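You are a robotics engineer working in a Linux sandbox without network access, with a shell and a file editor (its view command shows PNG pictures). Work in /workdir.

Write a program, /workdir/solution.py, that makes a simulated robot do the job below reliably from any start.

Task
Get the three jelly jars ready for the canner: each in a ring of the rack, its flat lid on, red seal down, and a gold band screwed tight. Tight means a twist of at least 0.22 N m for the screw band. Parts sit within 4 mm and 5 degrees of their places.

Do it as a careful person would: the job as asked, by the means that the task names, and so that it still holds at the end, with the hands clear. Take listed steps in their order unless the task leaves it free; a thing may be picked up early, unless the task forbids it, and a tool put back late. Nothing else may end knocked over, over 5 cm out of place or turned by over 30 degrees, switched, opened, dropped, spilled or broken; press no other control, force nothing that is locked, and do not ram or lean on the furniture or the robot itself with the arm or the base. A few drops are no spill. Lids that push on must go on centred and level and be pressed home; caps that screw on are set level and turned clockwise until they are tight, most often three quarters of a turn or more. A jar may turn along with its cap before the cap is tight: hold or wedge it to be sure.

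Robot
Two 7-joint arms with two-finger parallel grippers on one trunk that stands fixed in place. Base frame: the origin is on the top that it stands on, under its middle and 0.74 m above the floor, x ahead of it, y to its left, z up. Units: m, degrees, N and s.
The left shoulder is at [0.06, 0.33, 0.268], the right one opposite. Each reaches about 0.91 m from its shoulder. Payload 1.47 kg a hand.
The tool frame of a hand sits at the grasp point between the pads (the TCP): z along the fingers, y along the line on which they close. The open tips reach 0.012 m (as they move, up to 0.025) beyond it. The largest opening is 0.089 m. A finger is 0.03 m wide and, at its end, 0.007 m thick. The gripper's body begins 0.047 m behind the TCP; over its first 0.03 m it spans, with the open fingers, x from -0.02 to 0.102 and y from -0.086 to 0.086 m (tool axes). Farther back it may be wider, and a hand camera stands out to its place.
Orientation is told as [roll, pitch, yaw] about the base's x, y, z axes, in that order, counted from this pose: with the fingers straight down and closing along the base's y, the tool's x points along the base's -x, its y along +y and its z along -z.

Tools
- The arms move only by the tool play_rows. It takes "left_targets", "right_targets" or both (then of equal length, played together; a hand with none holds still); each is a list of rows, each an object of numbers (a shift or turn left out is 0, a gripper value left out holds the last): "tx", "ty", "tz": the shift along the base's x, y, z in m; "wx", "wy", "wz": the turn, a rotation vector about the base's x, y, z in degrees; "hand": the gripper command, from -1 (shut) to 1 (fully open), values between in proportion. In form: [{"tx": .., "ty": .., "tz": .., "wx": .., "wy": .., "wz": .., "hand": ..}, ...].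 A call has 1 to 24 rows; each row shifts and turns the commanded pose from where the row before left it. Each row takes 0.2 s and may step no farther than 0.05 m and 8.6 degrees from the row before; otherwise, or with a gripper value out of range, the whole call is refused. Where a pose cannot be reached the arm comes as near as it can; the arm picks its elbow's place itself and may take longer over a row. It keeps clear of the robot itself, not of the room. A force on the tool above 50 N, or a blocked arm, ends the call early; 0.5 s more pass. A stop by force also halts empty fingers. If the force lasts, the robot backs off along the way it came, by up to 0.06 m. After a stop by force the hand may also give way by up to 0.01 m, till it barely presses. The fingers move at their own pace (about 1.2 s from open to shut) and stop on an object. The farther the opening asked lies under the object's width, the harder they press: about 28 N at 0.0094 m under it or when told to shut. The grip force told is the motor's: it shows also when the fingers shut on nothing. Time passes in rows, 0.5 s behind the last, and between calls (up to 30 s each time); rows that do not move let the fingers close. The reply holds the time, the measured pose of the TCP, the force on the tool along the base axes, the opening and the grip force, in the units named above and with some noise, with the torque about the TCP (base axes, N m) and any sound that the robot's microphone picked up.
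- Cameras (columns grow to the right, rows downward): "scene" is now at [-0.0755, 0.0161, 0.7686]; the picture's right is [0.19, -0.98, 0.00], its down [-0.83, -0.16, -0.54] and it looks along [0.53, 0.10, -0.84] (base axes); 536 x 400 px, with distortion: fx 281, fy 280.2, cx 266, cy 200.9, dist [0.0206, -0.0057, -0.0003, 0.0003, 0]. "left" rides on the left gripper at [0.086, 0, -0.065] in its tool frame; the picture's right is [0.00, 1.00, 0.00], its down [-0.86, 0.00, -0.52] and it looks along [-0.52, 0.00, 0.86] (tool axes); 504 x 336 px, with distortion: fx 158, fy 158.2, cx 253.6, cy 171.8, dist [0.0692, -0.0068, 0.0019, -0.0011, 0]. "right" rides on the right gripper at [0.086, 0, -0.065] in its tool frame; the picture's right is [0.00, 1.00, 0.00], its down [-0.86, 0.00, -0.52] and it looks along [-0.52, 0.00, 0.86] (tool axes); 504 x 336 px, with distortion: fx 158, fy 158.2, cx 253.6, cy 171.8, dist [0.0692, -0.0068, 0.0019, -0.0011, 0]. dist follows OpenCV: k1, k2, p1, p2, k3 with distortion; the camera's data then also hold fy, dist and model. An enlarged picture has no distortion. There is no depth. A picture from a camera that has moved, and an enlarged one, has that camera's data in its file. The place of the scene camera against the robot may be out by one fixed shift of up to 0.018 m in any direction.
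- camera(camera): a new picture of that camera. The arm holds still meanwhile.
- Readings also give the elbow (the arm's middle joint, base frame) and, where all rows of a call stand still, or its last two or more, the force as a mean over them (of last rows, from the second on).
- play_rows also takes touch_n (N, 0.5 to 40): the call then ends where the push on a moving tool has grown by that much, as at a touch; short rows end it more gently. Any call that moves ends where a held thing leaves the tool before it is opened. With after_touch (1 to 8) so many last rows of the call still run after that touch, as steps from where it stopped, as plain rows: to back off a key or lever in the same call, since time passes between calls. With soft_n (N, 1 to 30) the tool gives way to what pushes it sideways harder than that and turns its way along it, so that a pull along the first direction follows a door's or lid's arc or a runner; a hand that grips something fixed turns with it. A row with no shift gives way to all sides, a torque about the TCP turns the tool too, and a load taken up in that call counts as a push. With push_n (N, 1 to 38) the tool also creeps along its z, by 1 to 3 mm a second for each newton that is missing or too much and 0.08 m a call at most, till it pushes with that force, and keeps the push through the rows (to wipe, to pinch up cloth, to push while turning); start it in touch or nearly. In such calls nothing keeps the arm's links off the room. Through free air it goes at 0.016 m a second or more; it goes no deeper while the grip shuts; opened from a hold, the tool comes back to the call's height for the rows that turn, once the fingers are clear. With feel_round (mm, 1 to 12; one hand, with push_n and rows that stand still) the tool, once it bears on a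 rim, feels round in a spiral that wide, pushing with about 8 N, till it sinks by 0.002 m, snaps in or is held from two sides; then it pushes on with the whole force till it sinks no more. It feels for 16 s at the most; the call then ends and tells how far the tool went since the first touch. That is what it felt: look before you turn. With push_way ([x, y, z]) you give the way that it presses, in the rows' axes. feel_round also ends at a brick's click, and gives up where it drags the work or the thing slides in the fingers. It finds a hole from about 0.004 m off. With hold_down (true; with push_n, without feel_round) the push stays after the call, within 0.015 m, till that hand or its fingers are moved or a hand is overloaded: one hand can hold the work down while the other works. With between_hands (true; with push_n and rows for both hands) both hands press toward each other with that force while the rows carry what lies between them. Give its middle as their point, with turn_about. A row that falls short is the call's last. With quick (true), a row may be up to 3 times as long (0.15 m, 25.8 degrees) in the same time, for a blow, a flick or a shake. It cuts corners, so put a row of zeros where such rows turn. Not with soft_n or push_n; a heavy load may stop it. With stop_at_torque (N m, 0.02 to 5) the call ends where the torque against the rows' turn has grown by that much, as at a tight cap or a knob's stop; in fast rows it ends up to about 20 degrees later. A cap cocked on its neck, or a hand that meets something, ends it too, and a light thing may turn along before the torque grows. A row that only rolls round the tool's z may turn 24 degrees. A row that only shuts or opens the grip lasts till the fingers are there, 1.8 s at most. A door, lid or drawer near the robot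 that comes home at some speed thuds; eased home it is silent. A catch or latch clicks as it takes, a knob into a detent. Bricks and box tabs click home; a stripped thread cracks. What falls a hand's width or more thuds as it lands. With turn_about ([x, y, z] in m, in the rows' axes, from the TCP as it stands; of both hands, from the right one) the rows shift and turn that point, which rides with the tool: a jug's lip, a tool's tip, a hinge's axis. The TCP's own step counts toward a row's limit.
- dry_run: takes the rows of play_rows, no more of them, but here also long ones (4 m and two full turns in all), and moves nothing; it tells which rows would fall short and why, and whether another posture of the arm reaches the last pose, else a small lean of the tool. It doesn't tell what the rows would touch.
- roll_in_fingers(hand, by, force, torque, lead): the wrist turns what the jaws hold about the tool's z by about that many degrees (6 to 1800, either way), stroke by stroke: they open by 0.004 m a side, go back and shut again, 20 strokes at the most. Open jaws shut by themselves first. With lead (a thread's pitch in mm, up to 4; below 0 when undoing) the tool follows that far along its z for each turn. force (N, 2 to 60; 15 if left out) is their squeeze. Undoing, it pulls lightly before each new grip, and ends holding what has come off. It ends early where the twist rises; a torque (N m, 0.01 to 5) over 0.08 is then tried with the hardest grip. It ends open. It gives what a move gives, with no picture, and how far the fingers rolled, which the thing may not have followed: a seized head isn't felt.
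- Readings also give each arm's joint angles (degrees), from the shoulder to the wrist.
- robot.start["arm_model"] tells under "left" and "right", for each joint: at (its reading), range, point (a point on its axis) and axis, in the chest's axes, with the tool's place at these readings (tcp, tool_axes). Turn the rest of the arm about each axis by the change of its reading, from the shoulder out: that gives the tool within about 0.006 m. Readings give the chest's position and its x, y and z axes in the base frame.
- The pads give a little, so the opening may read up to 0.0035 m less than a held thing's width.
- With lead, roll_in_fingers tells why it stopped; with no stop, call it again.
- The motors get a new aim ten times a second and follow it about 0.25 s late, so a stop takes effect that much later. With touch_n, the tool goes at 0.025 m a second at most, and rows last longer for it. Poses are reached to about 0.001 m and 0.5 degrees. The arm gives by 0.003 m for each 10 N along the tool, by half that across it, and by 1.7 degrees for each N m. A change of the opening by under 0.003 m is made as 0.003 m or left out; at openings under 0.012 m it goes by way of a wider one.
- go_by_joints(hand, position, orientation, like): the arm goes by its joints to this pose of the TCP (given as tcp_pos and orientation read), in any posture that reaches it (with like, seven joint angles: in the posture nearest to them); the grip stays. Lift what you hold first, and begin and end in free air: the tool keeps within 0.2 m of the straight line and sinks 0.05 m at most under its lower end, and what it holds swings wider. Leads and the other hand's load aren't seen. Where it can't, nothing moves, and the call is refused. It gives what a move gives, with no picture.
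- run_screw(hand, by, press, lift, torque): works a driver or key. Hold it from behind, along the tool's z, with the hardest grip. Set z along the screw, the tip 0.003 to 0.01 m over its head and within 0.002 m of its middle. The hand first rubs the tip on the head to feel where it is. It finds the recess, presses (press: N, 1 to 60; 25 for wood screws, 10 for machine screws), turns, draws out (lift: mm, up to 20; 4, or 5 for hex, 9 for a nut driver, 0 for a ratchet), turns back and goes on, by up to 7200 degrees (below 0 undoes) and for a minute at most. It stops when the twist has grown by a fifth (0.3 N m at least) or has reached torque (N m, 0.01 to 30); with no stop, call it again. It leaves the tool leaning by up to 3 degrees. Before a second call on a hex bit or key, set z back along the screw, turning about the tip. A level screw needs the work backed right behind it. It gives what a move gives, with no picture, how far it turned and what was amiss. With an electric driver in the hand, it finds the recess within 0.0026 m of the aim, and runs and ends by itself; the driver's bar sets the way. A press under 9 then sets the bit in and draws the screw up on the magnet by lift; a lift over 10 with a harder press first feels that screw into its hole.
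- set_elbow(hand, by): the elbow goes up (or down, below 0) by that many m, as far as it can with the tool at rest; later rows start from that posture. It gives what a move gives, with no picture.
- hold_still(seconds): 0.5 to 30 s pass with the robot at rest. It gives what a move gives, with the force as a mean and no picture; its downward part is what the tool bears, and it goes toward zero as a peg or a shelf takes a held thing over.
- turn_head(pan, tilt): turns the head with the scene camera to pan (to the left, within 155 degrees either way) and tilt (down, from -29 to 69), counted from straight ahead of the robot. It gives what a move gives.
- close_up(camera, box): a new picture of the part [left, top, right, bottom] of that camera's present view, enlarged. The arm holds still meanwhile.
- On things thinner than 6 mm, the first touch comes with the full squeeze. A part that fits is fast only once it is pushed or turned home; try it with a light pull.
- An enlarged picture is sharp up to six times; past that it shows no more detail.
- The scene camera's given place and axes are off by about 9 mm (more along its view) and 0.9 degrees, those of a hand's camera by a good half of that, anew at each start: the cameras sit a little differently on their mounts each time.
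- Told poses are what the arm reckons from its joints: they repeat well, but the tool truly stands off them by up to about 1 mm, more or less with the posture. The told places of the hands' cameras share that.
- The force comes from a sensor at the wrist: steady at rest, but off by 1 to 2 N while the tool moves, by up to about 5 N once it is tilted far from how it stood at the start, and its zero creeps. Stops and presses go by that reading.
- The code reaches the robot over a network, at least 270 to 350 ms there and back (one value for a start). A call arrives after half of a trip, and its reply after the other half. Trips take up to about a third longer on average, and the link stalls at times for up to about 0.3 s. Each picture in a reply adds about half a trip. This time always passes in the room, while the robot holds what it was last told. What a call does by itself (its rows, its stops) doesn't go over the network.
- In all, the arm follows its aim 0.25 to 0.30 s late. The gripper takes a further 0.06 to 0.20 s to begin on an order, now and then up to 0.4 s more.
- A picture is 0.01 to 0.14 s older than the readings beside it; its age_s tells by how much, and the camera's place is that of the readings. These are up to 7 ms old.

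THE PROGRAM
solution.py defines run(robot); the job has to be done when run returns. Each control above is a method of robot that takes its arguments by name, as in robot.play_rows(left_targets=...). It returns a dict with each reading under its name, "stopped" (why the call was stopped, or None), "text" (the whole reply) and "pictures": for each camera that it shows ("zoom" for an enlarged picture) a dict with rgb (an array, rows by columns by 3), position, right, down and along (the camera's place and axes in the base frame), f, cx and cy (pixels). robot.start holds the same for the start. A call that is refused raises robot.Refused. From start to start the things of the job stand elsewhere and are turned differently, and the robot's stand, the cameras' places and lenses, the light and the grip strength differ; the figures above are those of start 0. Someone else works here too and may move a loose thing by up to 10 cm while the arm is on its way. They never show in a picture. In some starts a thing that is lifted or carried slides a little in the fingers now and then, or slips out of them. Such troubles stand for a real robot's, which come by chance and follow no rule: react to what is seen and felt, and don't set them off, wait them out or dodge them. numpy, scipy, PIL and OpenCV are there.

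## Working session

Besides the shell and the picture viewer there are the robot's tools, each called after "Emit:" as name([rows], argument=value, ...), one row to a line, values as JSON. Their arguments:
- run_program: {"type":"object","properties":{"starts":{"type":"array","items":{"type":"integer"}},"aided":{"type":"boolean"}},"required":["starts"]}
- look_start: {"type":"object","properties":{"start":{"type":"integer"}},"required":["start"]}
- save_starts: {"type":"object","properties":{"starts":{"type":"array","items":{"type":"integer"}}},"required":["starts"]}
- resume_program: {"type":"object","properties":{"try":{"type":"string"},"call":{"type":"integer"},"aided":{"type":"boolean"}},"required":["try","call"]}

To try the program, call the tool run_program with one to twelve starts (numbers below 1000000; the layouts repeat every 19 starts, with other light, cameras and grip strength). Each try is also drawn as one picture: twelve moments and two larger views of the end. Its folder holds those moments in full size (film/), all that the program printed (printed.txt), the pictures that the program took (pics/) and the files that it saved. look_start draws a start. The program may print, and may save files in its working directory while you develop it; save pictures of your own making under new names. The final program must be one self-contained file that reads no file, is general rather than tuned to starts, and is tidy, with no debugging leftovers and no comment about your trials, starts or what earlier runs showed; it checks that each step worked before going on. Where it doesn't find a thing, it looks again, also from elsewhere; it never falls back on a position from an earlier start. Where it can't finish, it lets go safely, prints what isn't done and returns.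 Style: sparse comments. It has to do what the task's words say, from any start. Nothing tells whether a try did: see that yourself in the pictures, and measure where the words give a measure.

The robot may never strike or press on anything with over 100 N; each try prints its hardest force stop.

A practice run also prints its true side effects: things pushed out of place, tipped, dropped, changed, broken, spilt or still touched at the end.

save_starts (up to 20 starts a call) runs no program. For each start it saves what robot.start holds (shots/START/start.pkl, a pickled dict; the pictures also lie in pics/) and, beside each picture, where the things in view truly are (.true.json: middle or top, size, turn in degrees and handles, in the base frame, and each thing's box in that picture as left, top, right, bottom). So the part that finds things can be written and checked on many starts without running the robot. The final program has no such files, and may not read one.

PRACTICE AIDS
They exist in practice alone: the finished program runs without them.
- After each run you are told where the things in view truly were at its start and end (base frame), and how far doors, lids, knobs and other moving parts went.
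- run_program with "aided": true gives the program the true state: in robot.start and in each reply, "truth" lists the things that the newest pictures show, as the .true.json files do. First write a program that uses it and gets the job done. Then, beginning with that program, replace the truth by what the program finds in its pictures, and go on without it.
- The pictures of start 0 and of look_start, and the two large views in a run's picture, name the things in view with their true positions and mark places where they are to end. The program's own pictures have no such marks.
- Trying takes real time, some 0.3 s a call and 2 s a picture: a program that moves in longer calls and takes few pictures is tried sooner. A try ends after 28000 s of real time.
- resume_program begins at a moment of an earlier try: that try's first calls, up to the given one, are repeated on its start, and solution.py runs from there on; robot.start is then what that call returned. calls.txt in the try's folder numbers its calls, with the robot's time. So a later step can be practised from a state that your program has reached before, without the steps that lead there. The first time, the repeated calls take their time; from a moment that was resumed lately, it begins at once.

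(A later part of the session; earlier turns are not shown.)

View /workdir/pics/a.png

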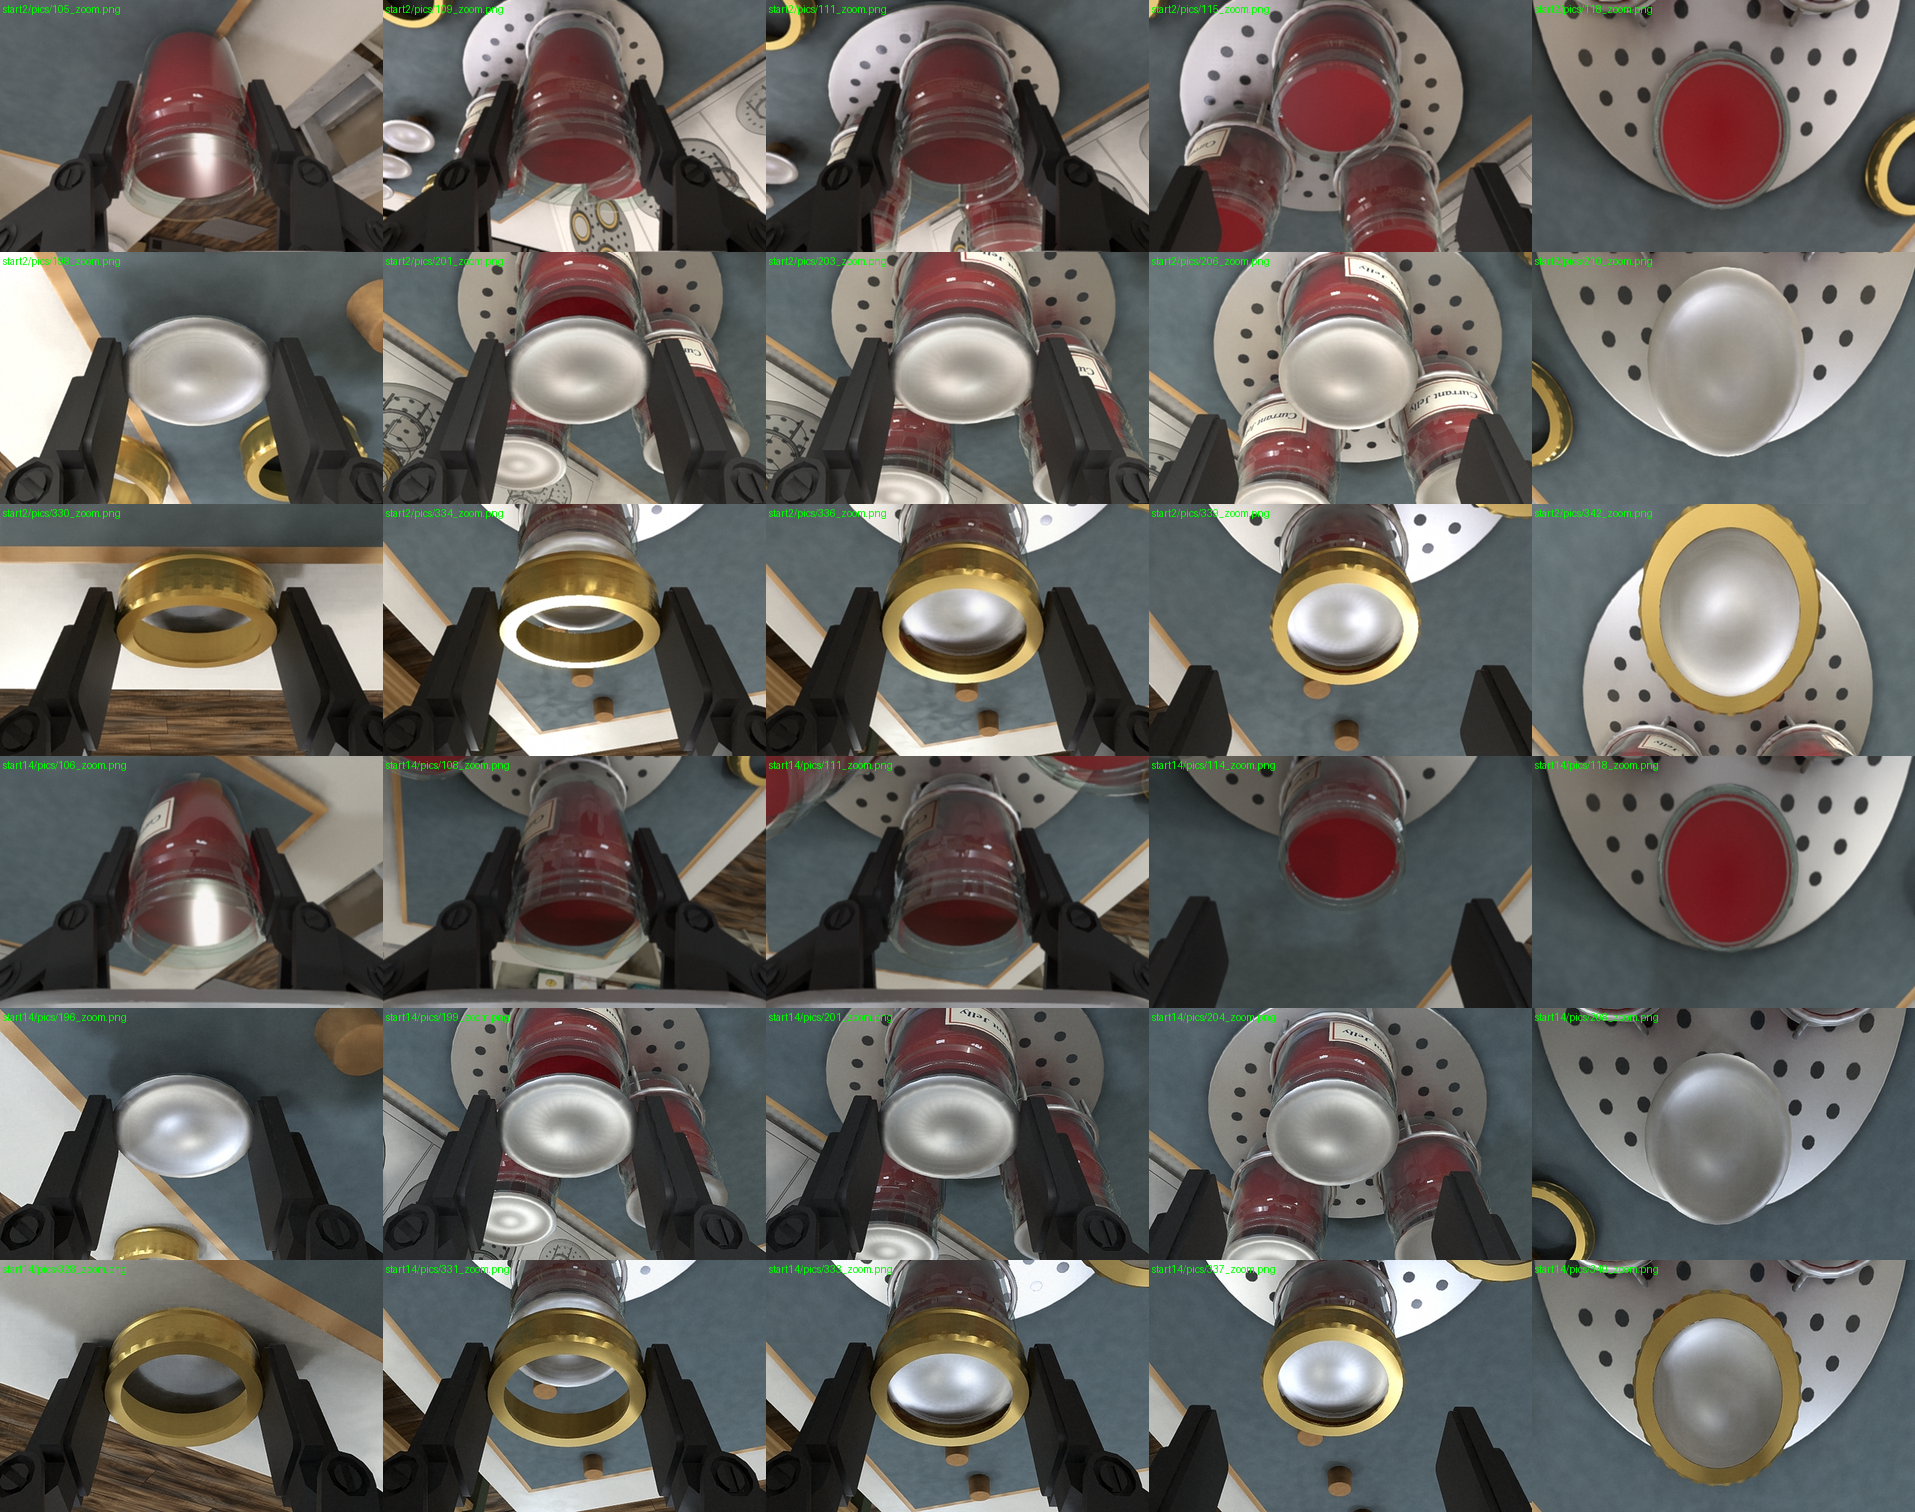

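```bash
cd /workdir && ls && cat src/a_core.py
```

```text
body.py
build.sh
cal0.pkl
cal0.py
data.py
kin.py
lids.py
mlib.py
mont.py
pics
runs
shots
solution.py
src
start0
t.py
"""Get three jelly jars ready for the canner: into the rack, flat lids on, bands screwed tight."""
from dataclasses import dataclass, field

import cv2
import numpy as np
from numpy.linalg import norm
from scipy.optimize import least_squares
from scipy.spatial import cKDTree
from scipy.spatial.transform import Rotation

# Dimensions in m. Heights count from the top that the robot stands on.
BOARD_TOP, PLATE_TOP, PEG_TOP, WIRE_TOP = 0.012, 0.020, 0.028, 0.048
PLATE_RADIUS, SEAT_OFFSET, WIRE_RADIUS = 0.091, 0.053, 0.0321
JAR_TOP = PLATE_TOP + 0.080
OPEN = 0.0888

UP = np.array([0.0, 0.0, 1.0])
FINGERS_DOWN = np.diag([-1.0, 1.0, -1.0])


class Trouble(Exception):
    """A step did not work out."""


def turn(vector):
    return Rotation.from_rotvec(vector, degrees=True).as_matrix()


def heading(degrees):
    return np.array([np.cos(np.radians(degrees)), np.sin(np.radians(degrees)), 0.0])


def bearing(vector):
    return np.degrees(np.arctan2(vector[1], vector[0]))


def wrap(angle, period=360):
    return (angle + period / 2) % period - period / 2


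def at_height(point, z):
    return np.array([point[0], point[1], z])


def apart(a, b):
    return norm(np.subtract(a[:2], b[:2]))


def lean_to(axis):
    """The rotation vector that tips the vertical onto an axis."""
    normal = np.cross(UP, axis)
    return normal * np.degrees(np.arctan2(norm(normal), axis[2])) / max(norm(normal), 1e-12)


def tip_reach(opening):
    return np.interp(opening, [0.045, 0.058, 0.070, OPEN], [0.0233, 0.0212, 0.0184, 0.012])


@dataclass
class Pose:
    """A pose of the tool. The yaw is not wrapped, so it also tells how far the wrist is wound."""
    p: np.ndarray
    yaw: float
    lean: np.ndarray = field(default_factory=lambda: np.zeros(3))

    @property
    def axes(self):
        return turn(self.lean) @ turn(self.yaw * UP) @ FINGERS_DOWN

    def shifted(self, shift):
        return Pose(self.p + shift, self.yaw, self.lean)

    def raised_to(self, z):
        return Pose(at_height(self.p, max(z, self.p[2])), self.yaw, self.lean)

    def turned(self, angle, about):
        spin = turn(angle * UP)
        return Pose(about + spin @ (self.p - about), self.yaw + angle, spin @ self.lean)

    def towards(self, other, share):
        return Pose(*(a + (b - a) * share for a, b in
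                      ((self.p, other.p), (self.yaw, other.yaw), (self.lean, other.lean))))


class View:
    """A picture with its camera model."""

    def __init__(self, picture, error=np.zeros(6)):
        self.picture = picture
        self.rgb = picture['rgb']
        axes = np.array([picture['right'], picture['down'], picture['along']])
        self.position = picture['position'] + axes.T @ error[:3]
        self.axes = Rotation.from_rotvec(error[3:]).as_matrix() @ axes
        self.focal = np.array([picture['f'], picture.get('fy', picture['f'])])
        self.middle = np.array([picture['cx'], picture['cy']])

    def project(self, points):
        local = (points - self.position) @ self.axes.T
        flat = local[..., :2] / np.maximum(local[..., 2:], 1e-3)
        if 'dist' in self.picture:
            k1, k2 = self.picture['dist'][:2]
            square = np.minimum((flat ** 2).sum(-1, keepdims=True), 4)
            flat = flat * (1 + k1 * square + k2 * square ** 2)
        return flat * self.focal + self.middle

    def on_plane(self, pixels, z):
        rays = np.c_[(pixels - self.middle) / self.focal, np.ones(len(pixels))] @ self.axes
        return self.position + rays * (z - self.position[2]) / rays[:, 2:]

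    def sample(self, points, image=None):
        """Colours at a two-dimensional array of points."""
        pixels = self.project(points).astype(np.float32)
        image = self.rgb if image is None else image
        return cv2.remap(image, pixels[..., 0], pixels[..., 1], cv2.INTER_LINEAR,
                         borderMode=cv2.BORDER_REPLICATE).astype(np.float32)

    def shows(self, points):
        pixels = self.project(points)
        return np.all((pixels > 1) & (pixels < np.array(self.rgb.shape[1::-1]) - 2), axis=-1)

    def box_round(self, centre, radius):
        cone = np.array([np.cos(t) * self.axes[0] + np.sin(t) * self.axes[1] for t in np.arange(0, 6.3, 0.4)])
        sight = (centre - self.position) / norm(centre - self.position)
        cone -= np.outer(cone @ sight, sight)
        pixels = self.project(centre + radius * cone / norm(cone, axis=1, keepdims=True))
        size = np.array(self.rgb.shape[1::-1])
        low = np.clip(pixels.min(0), 0, size - 20)
        return [int(v) for v in (*low, *np.clip(pixels.max(0), low + 20, size))]


class Arm:
    """One arm with its gripper and its camera."""

    def __init__(self, robot, name):
        self.robot, self.name = robot, name
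        self.side = 1 if name == 'left' else -1
        self.yaw_range = sorted((25 * self.side, 285 * self.side))
        self.model = {key: np.array(value) for key, value in robot.start['arm_model'][name].items()}
        self.chest = np.array(robot.start['chest position'])
        self.read(robot.start)
        self.wide = robot.start['pictures'][name]
        view, axes = View(self.wide), self.pose.axes
        self.camera_place = axes.T @ (view.position - self.pose.p)
        self.camera_axes = view.axes @ axes
        self.camera_error = np.zeros(6)

    def read(self, reply):
        def get(key):
            return np.array(reply[f'{self.name}_{key}'])
        axes = Rotation.from_euler('xyz', get('orientation'), degrees=True).as_matrix()
        lean = lean_to(axes[:, 2])
        yaw = bearing((turn(-lean) @ axes)[:, 0])
        wound = self.side * (get('joint angles')[[4, 6]].sum() + 155)
        self.pose = Pose(get('tcp_pos'), wound + wrap(yaw - wound), lean)
        self.force, self.torque = get('force'), get('wrist_torque')
        self.width = float(get('grip_width'))
        self.stopped = reply['stopped']

    def rows(self, path, step, twist):
        rows, last = [], self.pose
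        for goal in path:
            first = last
            angle = abs(goal.yaw - first.yaw) + norm(goal.lean - first.lean)
            count = max(1, int(np.ceil(max(norm(goal.p - first.p) / step, angle / twist))))
            for k in range(1, count + 1):
                pose = first.towards(goal, k / count)
                spin = Rotation.from_matrix(pose.axes @ last.axes.T).as_rotvec(degrees=True)
                rows.append(dict(zip(('tx', 'ty', 'tz', 'wx', 'wy', 'wz'), map(float, np.r_[pose.p - last.p, spin]))))
                last = pose
            rows.append({'tx': 0.0})
        return rows + [{'tx': 0.0}]

    def move(self, *path, step=0.04, twist=8.0, opening=None, **guards):
        """Goes through the poses; tells whether it got to the end without a stop."""
        rows = self.rows(path, step, twist)
        if opening is not None:
            rows[0]['hand'] = 2 * opening / OPEN - 1
        for k in range(0, len(rows), 24):
            self.read(self.robot.play_rows(**{f'{self.name}_targets': rows[k:k + 24]}, **guards))
            if self.stopped:
                return False
        return True

    def reach(self, *path, within=0.001, **options):
        """Goes through free air and settles at the last pose."""
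        goal = path[-1]
        for _ in range(3):
            if not self.move(*path, **options):
                raise Trouble(f'the {self.name} arm was stopped: {self.stopped}')
            miss = norm(goal.p - self.pose.p)
            skew = abs(goal.yaw - self.pose.yaw) / 3 + norm(goal.lean - self.pose.lean)
            if miss < within and skew < 600 * within:
                return
            path = [goal]
        if miss > max(within, 0.003) or skew > 3:
            raise Trouble(f'the {self.name} arm cannot reach {goal.p.round(3)}')

    def travel(self, goal, over, **options):
        """Goes up to a height, across and down."""
        path = [self.pose.raised_to(over), goal.raised_to(over), goal]
        self.reach(*path[int(self.pose.p[2] >= over):2 + int(goal.p[2] < over)], **options)

    def tool_at(self, angles):
        place, axes = np.zeros(3), np.eye(3)
        spins = turn(self.model['axis'] * (angles - self.model['at'])[:, None])
        for point, spin in zip(self.model['point'], spins):
            place, axes = place + axes @ (point - spin @ point), axes @ spin
        return self.chest + place + axes @ self.model['tcp'], axes @ self.model['tool_axes'].T

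    def posture(self, pose):
        """Joint angles with the elbow up and the shoulder's bulge turned away from the leaflet, or None."""
        wrist = pose.p - 0.25 * pose.axes[:, 2] - self.chest - self.model['point'][0]
        shoulder = max(45, 12 - self.side * bearing(wrist))

        def miss(angles):
            place, axes = self.tool_at(angles)
            skew = Rotation.from_matrix(axes @ pose.axes.T).as_rotvec()
            return np.r_[100 * (place - pose.p), 20 * skew, 0.01 * (angles[0] - shoulder)]

        low, high = self.model['range'].T + [[3], [-3]]
        low[5] = 5
        roll = 1.5 * norm(pose.lean) * (abs(pose.yaw) > 180)
        first = [shoulder, 0, -10, 130, roll, 55, self.side * pose.yaw - 145 - roll]
        fit = least_squares(miss, np.clip(first, low + 1, high - 1), bounds=(low, high), x_scale=30, max_nfev=60)
        return fit.x if norm(fit.fun[:6]) < 0.05 else None

    def swing(self, goal, over=0.19):
        """Takes the empty hand to a pose by the joints, above a height, which also undoes any drift of the elbow."""
        posture = self.posture(goal.raised_to(over))
        if posture is None:
            raise Trouble(f'the {self.name} arm cannot reach {goal.p.round(3)}')
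        if self.pose.p[2] < over - 0.005:
            self.reach(self.pose.raised_to(over), within=0.005)
        angles = Rotation.from_matrix(goal.axes @ FINGERS_DOWN).as_euler('xyz', degrees=True)
        self.read(self.robot.go_by_joints(hand=self.name, position=goal.raised_to(over).p.tolist(),
                                          orientation=angles.tolist(), like=posture.tolist()))
        if self.stopped:
            raise Trouble(f'the {self.name} arm was stopped: {self.stopped}')

    def grip(self, opening):
        self.read(self.robot.play_rows(**{f'{self.name}_targets': [{'hand': 2 * opening / OPEN - 1}]}))

    def look(self, centre, radius):
        """An enlarged picture of what lies round a point."""
        axes = self.pose.axes
        right, down, along = self.camera_axes @ axes.T
        now = dict(self.wide, position=self.pose.p + axes @ self.camera_place, right=right, down=down, along=along)
        box = View(now, self.camera_error).box_round(centre, radius)
        return View(self.robot.close_up(camera=self.name, box=box)['pictures']['zoom'], self.camera_error)

    def camera_over(self, point, z, yaw):
        """The upright pose at a height that puts the camera over a point."""
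        offset = Pose(np.zeros(3), yaw).axes @ self.camera_place
        return Pose(at_height(point - offset, z), yaw)
```

```bash
cd /workdir && cat src/x_aid.py && cat src/z_dbg.py && cat data.py && cat build.sh
```

```text
@dataclass(frozen=True)
class Kind:
    name: str
    radius: float
    height: float
    hold: float
    approach: float
    squeeze: float
    release: float

JAR = Kind('jar', 0.029, 0.080, 0.056, 0.080, 0.0, 0.075)
LID = Kind('lid', 0.0264, 0.004, 0.021, 0.070, 0.050, 0.068)
BAND = Kind('band', 0.0292, 0.015, 0.0235, 0.076, 0.0, 0.072)
NAMES = {'jelly jar': JAR, 'flat lid': LID, 'screw band': BAND}
CRUISE = 0.16

@dataclass
class Part:
    kind: Kind
    foot: np.ndarray
    tilt: float = 0

def hand_outline(opening):
    tip, half = tip_reach(opening), opening / 2
    finger = [(x, y, z) for x in (-0.015, 0, 0.015)
              for y, z in ((half, tip), (half + 0.007, tip), (half + 0.014, tip - 0.012), (half + 0.016, -0.02))]
    side = finger + [(0, 0.08, -0.04), (-0.03, 0.052, -0.045), (0.03, 0.052, -0.045),
                     (0.075, 0.015, -0.06), (0.11, 0.015, -0.06), (-0.058, 0.018, -0.075)]
    return np.vstack([side, np.multiply(side, (1, -1, 1))])

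class Job:
    def __init__(s, robot):
        s.robot = robot
        s.left, s.right = Arm(robot, 'left'), Arm(robot, 'right')
        s.wide = robot.start['pictures']['scene']
    def parts(s, kind=None):
        return [Part(NAMES[t['name']], at_height(t['centre'], t['centre'][2] - NAMES[t['name']].height / 2 if t['tilt'] > 3 else t['foot_top_z'][0]), t['tilt']) for t in s.robot.truth if t['name'] in NAMES and kind in (None, NAMES[t['name']])]
    def near(s, kind, p):
        return min(s.parts(kind), key=lambda t: norm(t.foot - p))
    def seats(s):
        t = [t for t in s.robot.truth if t['name'] == 'canning rack']
        if t: s.rack = t[0]
        return [at_height(s.rack['centre'], PLATE_TOP) + SEAT_OFFSET * heading(s.rack['yaw'] - 30 + 120 * k) for k in range(3)]
    def park(s, arm):
        goal = Pose(np.array([0.38, 0.40 * arm.side, 0.26]), 90 * arm.side)
        arm.swing(goal)
    def survey(s):
        v = View(s.wide)
        for y in (0.27, -0.2):
            s.robot.close_up(camera='scene', box=v.box_round(np.array([0.43, y, 0.02]), 0.24))
        s.all = s.parts()
    def calibrate(s, arm):
        c = np.mean(s.seats(), 0)
        for yaw in (50, 120, 190, 260):
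            pose = Pose(c + 0.17 * UP + 0.02 * heading(yaw * arm.side), yaw * arm.side)
            arm.swing(pose)
            arm.look(c, 0.115)
    def yaw_for(s, arm, part, tcp, opening, like):
        best = []
        for yaw in range(arm.yaw_range[0], arm.yaw_range[1] + 1, 5):
            pts = tcp + hand_outline(opening) @ Pose(tcp, yaw).axes.T
            gap = 0.025
            for o in s.all:
                if apart(o.foot, tcp) > 0.02:
                    gap = min(gap, np.maximum(norm(pts[:, :2] - o.foot[:2], axis=1) - o.kind.radius, 2 * (pts[:, 2] - o.foot[2] - o.kind.height)).min())
            gap = min(gap, np.maximum(norm(pts[:, :2] - s.rack['centre'][:2], axis=1) - PLATE_RADIUS, 2 * (pts[:, 2] - WIRE_TOP)).min()) if apart(tcp, s.rack['centre']) > 0.08 else gap
            gap = min(gap, (pts[:, 0] - 0.266 + 0.73 * pts[:, 2]).min())
            edge = np.maximum(abs(pts[:, 0] - 0.43) - 0.15, abs(pts[:, 1] - 0.025) - 0.33)
            if part.kind is BAND and part.foot[2] < 0.0115:
                gap = min(gap, np.sort(edge[pts[:, 2] < 0.02]).min() + 0.02) if part.foot[2] < 0.003 else min(gap, 0.025 - 0.02 * abs(heading(yaw)[int(abs(part.foot[0] - 0.43) - 0.15 > abs(part.foot[1] - 0.025) - 0.33)]))
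            best.append((gap - 1e-5 * abs(yaw - like), yaw))
        s.robot.note('yaw', max(best))
        return max(best)[1]
    def fetch(s, arm, part):
        kind = part.kind
        for attempt in range(4):
            tcp = part.foot + kind.hold * UP
            if part.tilt > 3: tcp[2] = BOARD_TOP + kind.hold
            grasp = Pose(tcp, s.yaw_for(arm, part, tcp, kind.approach, 150 * arm.side))
            arm.swing(grasp); arm.reach(grasp.raised_to(CRUISE), opening=kind.approach, within=0.002)
            arm.look(part.foot + kind.height / 2 * UP, 0.075)
            seen = s.near(kind, part.foot)
            if apart(seen.foot, part.foot) > 0.004:
                s.robot.note('MOVED', part.foot, seen.foot); part = seen; s.all = s.parts(); continue
            arm.reach(grasp.raised_to(part.foot[2] + kind.height + 0.04))
            arm.look(part.foot + kind.height / 2 * UP, 0.05 if kind is not JAR else 0.065)
            seen = s.near(kind, part.foot)
            if apart(seen.foot, part.foot) > 0.004:
                s.robot.note('MOVED low', part.foot, seen.foot); part = seen; s.all = s.parts(); continue
            if not arm.move(grasp, step=0.01, touch_n=4):
                s.robot.note('TOUCHED'); arm.reach(arm.pose.shifted(0.002 * UP))
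            arm.grip(kind.squeeze)
            if abs(arm.width - 2 * kind.radius) < 0.002:
                s.in_hand(arm, kind)
                return
            s.robot.note('MISSED')
            arm.grip(kind.approach); part = s.near(kind, part.foot)
        raise Trouble('no grasp')
    def in_hand(s, arm, kind):
        arm.look(arm.pose.p + (kind.height / 2 - kind.hold) * UP, 0.045 if kind is not JAR else 0.06)
        t = s.near(kind, arm.pose.p - kind.hold * UP)
        s.robot.note('in hand', kind.name, (t.foot - arm.pose.p + kind.hold * UP).round(4), t.tilt)
        return t
    def inspect(s, arm, seat):
        c = np.mean(s.seats(), 0)
        yaw = min((bearing(seat - c) + 180 * k for k in range(-3, 4)), key=lambda y: abs(y - 150 * arm.side))
        arm.swing(arm.camera_over(seat, 0.17, yaw), 0.17)
        arm.look(at_height(seat, JAR_TOP), 0.045)
        return yaw
    def deliver(s, arm, kind, target, over):
        yaw = s.yaw_for(arm, Part(kind, target), target + kind.hold * UP, kind.release, arm.pose.yaw)
        hover = Pose(at_height(target, over + kind.hold), yaw)
        arm.travel(hover, hover.p[2], step=0.02)
        t = s.in_hand(arm, kind)
        off = at_height(target - t.foot, 0)
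        if norm(off) > 0.001: arm.reach(arm.pose.shifted(off))
        goal = Pose(at_height(arm.pose.p, target[2] + arm.pose.p[2] - t.foot[2] - 0.008), yaw)
        arm.move(goal, step=0.003, touch_n=4 if kind is JAR else 2)
        s.in_hand(arm, kind)
        arm.grip(kind.release)
        arm.reach(arm.pose.shifted(0.035 * UP + (kind is JAR) * 0.04 * UP), within=0.003)
        arm.look(target + kind.height * UP, 0.05)
    def screw(s, arm, seat):
        low, high = arm.yaw_range
        for stroke in range(2):
            t = s.near(BAND, at_height(seat, 0.09))
            grasp = Pose(t.foot + BAND.hold * UP, high)
            arm.swing(grasp, 0.165); arm.reach(grasp.raised_to(0.15), opening=BAND.release)
            arm.look(t.foot + BAND.height * UP, 0.05)
            arm.move(grasp, step=0.01, touch_n=4)
            arm.grip(0)
            for k in range(3):
                arm.move(Pose(arm.pose.p, arm.pose.yaw - (high - low) / 3), twist=15, push_n=7)
            arm.grip(BAND.release)
            arm.move(arm.pose.raised_to(0.17))
        s.inspect(arm, seat)
    def tighten(s, seat):
        out = bearing(seat - np.mean(s.seats(), 0))
        holder, turner = (s.left, s.right) if 0 < out < 150 else (s.right, s.left)
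        way = 90 * holder.side
        way += np.clip(wrap(out - way) , -25, 25) * (abs(wrap(out - way)) > 60)
        u = heading(way); across = np.cross(UP, u)
        jar = s.near(JAR, seat).foot
        yaw = way - 180 * holder.side * -1 if False else (way + 180 if holder.side > 0 else way - 180)
        hold = Pose(at_height(jar, 0.063) - 0.003 * u, yaw, 55 * across)
        hold.p = hold.p - 0.0212 * hold.axes[:, 2]
        s.robot.note('hold', hold, hold.axes[:, 2], hold.axes[:, 0])
        back = hold.shifted(-0.05 * hold.axes[:, 2])
        holder.swing(back)
        holder.reach(back, step=0.02, opening=0.074)
        holder.look(at_height(jar, 0.08), 0.06)
        holder.move(hold, step=0.01, touch_n=4)
        holder.grip(0)
        tyaw = min((way + 180 + 360 * k for k in (-2, -1, 0, 1)), key=lambda y: abs(y - 150 * turner.side))
        c = at_height(s.near(JAR, seat).foot, 0.093)
        mid = Pose(c, tyaw, -30 * across); mid.p = c - 0.0212 * mid.axes[:, 2]
        s.robot.note('turn', mid, mid.axes[:, 2], mid.axes[:, 0])
        first = mid.turned(10, c)
        turner.swing(first.shifted(-0.06 * first.axes[:, 2])); turner.reach(first.shifted(-0.05 * first.axes[:, 2]), opening=0.070)
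        turner.look(at_height(jar, 0.104), 0.045)
        turner.move(first, step=0.01, touch_n=4)
        for stroke in range(6):
            zero = turner.torque[2] + np.cross(turner.pose.p - c, turner.force)[2]
            turner.grip(0)
            tq = 0
            for k in range(10):
                turner.move(turner.pose.turned(-2, c))
                tq = turner.torque[2] + np.cross(turner.pose.p - c, turner.force)[2] - zero
                s.robot.note('torque', round(tq, 3))
                if tq > 0.32: break
            if tq > 0.32: break
            turner.grip(0.070)
            turner.move(first)
        turner.look(at_height(jar, 0.104), 0.045)
        turner.grip(0.070)
        turner.move(turner.pose.shifted(-0.07 * turner.pose.axes[:, 2]))
        holder.grip(0.074)
        holder.reach(back, within=0.005)
        for arm in (turner, holder): s.park(arm)
    def work(s):
        for arm in (s.left, s.right): s.park(arm)
        s.survey(); s.seats()
        for arm in (s.left, s.right):
            s.calibrate(arm); s.park(arm)
        s.survey()
        c = np.mean(s.seats(), 0)
        arm = s.right
        for k in (0, 1, 2):
            arm.swing(Pose(c + 0.17 * UP, -150)); arm.look(c, 0.115)
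            seat = s.seats()[k]
            jar = min((p for p in s.all if p.kind is JAR and apart(p.foot, c) > 0.08), key=lambda p: apart(p.foot, seat))
            s.fetch(arm, jar)
            s.deliver(arm, JAR, seat, 0.056 if k != 1 else 0.056) if k < 3 else 0
            s.inspect(arm, seat); s.all = s.parts()
            s.park(arm); s.survey()
        for kind in (LID, BAND):
            for k in (2, 1, 0):
                s.park(arm); s.survey()
                seat = s.seats()[k]
                part = min((p for p in s.all if p.kind is kind and apart(p.foot, c) > 0.08), key=lambda p: apart(p.foot, seat))
                arm = s.left if part.foot[1] > 0 else s.right
                s.inspect(arm, seat)
                jar = s.near(JAR, seat).foot
                s.fetch(arm, part)
                s.deliver(arm, kind, at_height(jar, 0.098 if kind is LID else 0.094), 0.114)
                s.inspect(arm, seat)
                if kind is BAND: s.screw(arm, seat)
        s.park(arm)
        for k in (0, 1, 2): s.tighten(s.seats()[k])
        for k in (0, 1, 2): s.inspect(s.left, s.seats()[k])
        s.park(s.left); s.survey()

def run(robot):
    try:
        Job(robot).work()
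    except Trouble as e:
        print('TROUBLE', e)
import pickle as _pickle, sys as _sys
class _Spy:
    def __init__(s, robot):
        s._r = robot; s.start = robot.start; s.Refused = robot.Refused; s.n = 0; s.log = []; s.truth = robot.start.get('truth', []); s.state = {}
        s.trace = open('trace.txt', 'w')
    def note(s, *a):
        print('   #', *a, file=s.trace, flush=True)
    def __getattr__(s, name):
        f = getattr(s._r, name)
        def call(**kw):
            who = [fr.f_code.co_name for fr in (_sys._getframe(k) for k in range(1, 5))]
            r = f(**kw); s.n += 1
            s.truth = r.get('truth', s.truth)
            if 'left_tcp_pos' in r: s.state = {k: v for k, v in r.items() if k not in ('pictures', 'text', 'truth')}
            e = dict(n=s.n, name=name, who=who, kw={k: v for k, v in kw.items() if 'targets' not in k}, state=s.state, truth=s.truth)
            for k, p in r.get('pictures', {}).items():
                e.setdefault('pics', {})[k] = {a: b for a, b in p.items() if a != 'rgb'}
            s.log.append(e)
            h = kw.get('hand') or ('left' if 'left_targets' in kw else 'right' if 'right_targets' in kw else None)
            line = f"{s.n} {name} {'<'.join(who[1:])} {e['kw'] if name != 'go_by_joints' else ''}"
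            if h:
                extra = [l for l in r['text'].split('\n') if not l.startswith(('left_', 'right_', 'chest', 'head', 'clock', 'stopped')) and 'allow a turn' not in l]
                line += f" t{r['clock']} {h[0]} {r[h+'_tcp_pos']} {r[h+'_orientation']} F{r[h+'_force']} T{r[h+'_wrist_torque']} w{r[h+'_grip_width']} g{r[h+'_gripper_force']} q{[round(v) for v in r[h+'_joint angles']]} {(r['stopped'] or '')[:90]} {extra or ''}"
                near = [t for t in s.truth if t['name'] in ('jelly jar', 'flat lid', 'screw band') and apart(t['centre'], r[h+'_tcp_pos']) < 0.03]
                if near: line += '\n        ' + ' | '.join(f"{t['name'].split()[1]} {t['centre']} y{t['yaw']} t{t['tilt']}" for t in near)
            print(line, file=s.trace, flush=True)
            return r
        return call
_run = run
def run(robot):
    global SPY
    SPY = _Spy(robot)
    try:
        _run(SPY)
    finally:
        _pickle.dump(SPY.log, open('log.pkl', 'wb'))
import pickle,glob,os,numpy as np
from PIL import Image
def load(run):
    out=[]; files=sorted(glob.glob(run+'/pics/*_zoom.png'),key=lambda f:int(os.path.basename(f).split('_')[0]))
    for e in pickle.load(open(run+'/log.pkl','rb')):
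        if 'zoom' in e.get('pics',{}):
            e=dict(e); e['file']=files[len(out)]; e['run']=run; e['tag']='<'.join(w for w in e['who'][1:] if w not in('look','work','run'))
            e['cam']=e['kw']['camera']; out.append(e)
    return out
def pic(e):
    p=dict(e['pics']['zoom']); p['rgb']=np.array(Image.open(e['file']).convert('RGB')); return p
def sheet(ims,out='pics/a.png',cols=4,scale=1.0,labels=None):
    from PIL import ImageDraw
    ims=[Image.fromarray(np.clip(i,0,255).astype(np.uint8)).convert('RGB') if isinstance(i,np.ndarray) else i for i in ims]
    ims=[im.resize((int(im.width*scale),int(im.height*scale)),Image.LANCZOS) for im in ims]
    W=max(i.width for i in ims);H=max(i.height for i in ims); rows=(len(ims)+cols-1)//cols
    M=Image.new('RGB',(W*cols,H*rows))
    for k,im in enumerate(ims):
        M.paste(im,((k%cols)*W,(k//cols)*H))
        if labels: ImageDraw.Draw(M).text(((k%cols)*W+3,(k//cols)*H+3),str(labels[k]),fill=(0,255,0))
    M.save(out)
#!/bin/bash
cd /workdir/src; out=/workdir/solution.py; : > $out
for f in "$@"; do cat $f >> $out; printf '\n\n' >> $out; done
python3 - <<'P'
s=open('/workdir/solution.py').read().rstrip()+'\n'; open('/workdir/solution.py','w').write(s); compile(s,'s','exec')
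P
```

```bash
cd /workdir && cat cal0.py && ls runs && ls shots/0 shots/0/* | head -30
```

```text
import pickle, numpy as np, cv2
from mlib import *
from scipy.optimize import least_squares
from scipy.spatial import cKDTree
L=pickle.load(open('runs/004_start0/log.pkl','rb'))
def ortho(pic,c,half,res,z=None):
    n=int(round(half/res)); g=np.arange(-n,n+1)*res
    X,Y=np.meshgrid(c[0]+g,c[1]+g,indexing='ij')
    P=np.c_[X.ravel(),Y.ravel(),np.full(X.size,c[2])]
    u=proj(pic,P).astype(np.float32).reshape(2*n+1,2*n+1,2)
    return cv2.remap(pic['rgb'],u[...,0],u[...,1],cv2.INTER_CUBIC), g
def holes(pic,c):
    res=0.0004
    im,g=ortho(pic,c,0.11,res)
    v=cv2.GaussianBlur(im.astype(np.float32).mean(2),(0,0),0.8)
    bg=cv2.morphologyEx(v,cv2.MORPH_CLOSE,cv2.getStructuringElement(cv2.MORPH_ELLIPSE,(27,27)))
    ratio=v/(bg+1e-3)
    n,lab,st,cen=cv2.connectedComponentsWithStats((ratio<0.68).astype(np.uint8))
    out=[]
    for i in range(1,n):
        a=st[i,4]*res*res
        if not 15e-6<a<60e-6: continue
        ij=np.argwhere(lab==i); ev=np.linalg.eigvalsh(np.cov(ij.T))
        if ev[0]/ev[1]<0.8 or st[i,4]/(4*np.pi*np.sqrt(ev.prod()))<0.96: continue
        m=ij.mean(0)
        out.append([c[0]+g[0]+m[0]*res,c[1]+g[0]+m[1]*res,c[2],a])
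    return np.array(out),im
def fix(pic,R,x):
    A=cam_axes(pic); p=dict(pic); p['position']=pic['position']+A.T@x[:3]
    A=Rot.from_rotvec(x[3:6]).as_matrix()@A; p['right'],p['down'],p['along']=A
    if len(x)>6: p['f']=pic['f']*(1+x[6])
    return p
def hit(pic,u,z):
    d=np.c_[(u-[pic['cx'],pic['cy']])/pic['f'],np.ones(len(u))]@cam_axes(pic)
    return pic['position']+d*((z-pic['position'][2])/d[:,2])[:,None]
if __name__=='__main__':
  X={}
  for h in ('left','right'):
    V=[l for l in L if l['tag']=='rack' and l['hand']==h]
    H=[holes(l['pic'],[0.4,0.025,0.018])[0] for l in V]
    print([len(x) for x in H], np.sqrt(np.median(H[0][:,3])/np.pi))
    U=[proj(l['pic'],x[:,:3]) for l,x in zip(V,H)]
    ref=H[1][:,:2]
    pts=list(ref); obs=[]
    for k,x in enumerate(H):
        x=x[:,:2]
        d=(ref[None]-x[:,None]).reshape(-1,2); d=d[np.linalg.norm(d,axis=1)<0.02]
        t=cKDTree(d); cnt=t.query_ball_point(d,0.002,return_length=True); s=d[cnt.argmax()]
        y=x+s
        for it in range(3):
            dd,j=cKDTree(ref).query(y); ok=dd<0.003
            A=np.linalg.lstsq(np.c_[x[ok],np.ones(ok.sum())],ref[j[ok]],rcond=None)[0]; y=np.c_[x,np.ones(len(x))]@A
        print(k,s.round(4),ok.sum())
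        for i,q in enumerate(y):
            dd=np.linalg.norm(np.array(pts)-q,axis=1)
            if dd.min()<0.003: obs.append((k,i,dd.argmin()))
            else: pts.append(q); obs.append((k,i,len(pts)-1))
    obs=np.array(obs)
    def res(x,ret=False):
        W=np.zeros((len(obs),2))
        for k in range(len(V)):
            W[obs[:,0]==k]=hit(fix(V[k]['pic'],V[k]['R'],x[1:]),U[k],x[0])[:,:2]
        m=np.array([np.bincount(obs[:,2],W[:,a])/np.bincount(obs[:,2]) for a in (0,1)]).T
        if ret: return m,W
        return (W-m[obs[:,2]]).ravel()*1000
    for nx in (7,8):
        s=least_squares(res,np.r_[0.018,np.zeros(nx-1)],loss='soft_l1',f_scale=0.3,x_scale=0.01)
        print(h,s.x.round(5),'rms',np.sqrt(np.mean(s.fun**2)),'std',np.sqrt(np.diag(np.linalg.inv(s.jac.T@s.jac))).round(5))
        m,W=res(s.x,True)
        print([ (W-m[obs[:,2]])[obs[:,0]==k].mean(0).round(5)*1000 for k in range(len(V))])
        if nx==7: X[h]=s.x; X[h+'pts']=m
    print(len(m),(m.max(0)+m.min(0))/2)
  pickle.dump(X,open('cal0.pkl','wb'))
  from PIL import Image
  ims=[]
  for h in ('left','right'):
    V=[l for l in L if l['tag']=='rack' and l['hand']==h]
    for z in (X[h][0],0.0465):
        ims.append(np.mean([ortho(fix(l['pic'],l['R'],X[h][1:]),[0.4,0.025,z],0.1,0.00025)[0] for l in V],0).astype(np.uint8))
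  Image.fromarray(np.vstack([np.hstack(ims[:2]),np.hstack(ims[2:])])).save('pics/a.png')
002_start0
003_start0
004_start0
005_start0
006_start0
007_start0
008_start0
009_start0
010_start0
011_start0
012_start0
013_start0
014_start0
015_start0
016_start1
016_start14
016_start18
016_start2
016_start3
016_start9
shots/0/start.pkl

shots/0:
pics
start.pkl

shots/0/pics:
000_left.json
000_left.png
000_left.true.json
000_right.json
000_right.png
000_right.true.json
000_scene.json
000_scene.png
000_scene.true.json
```

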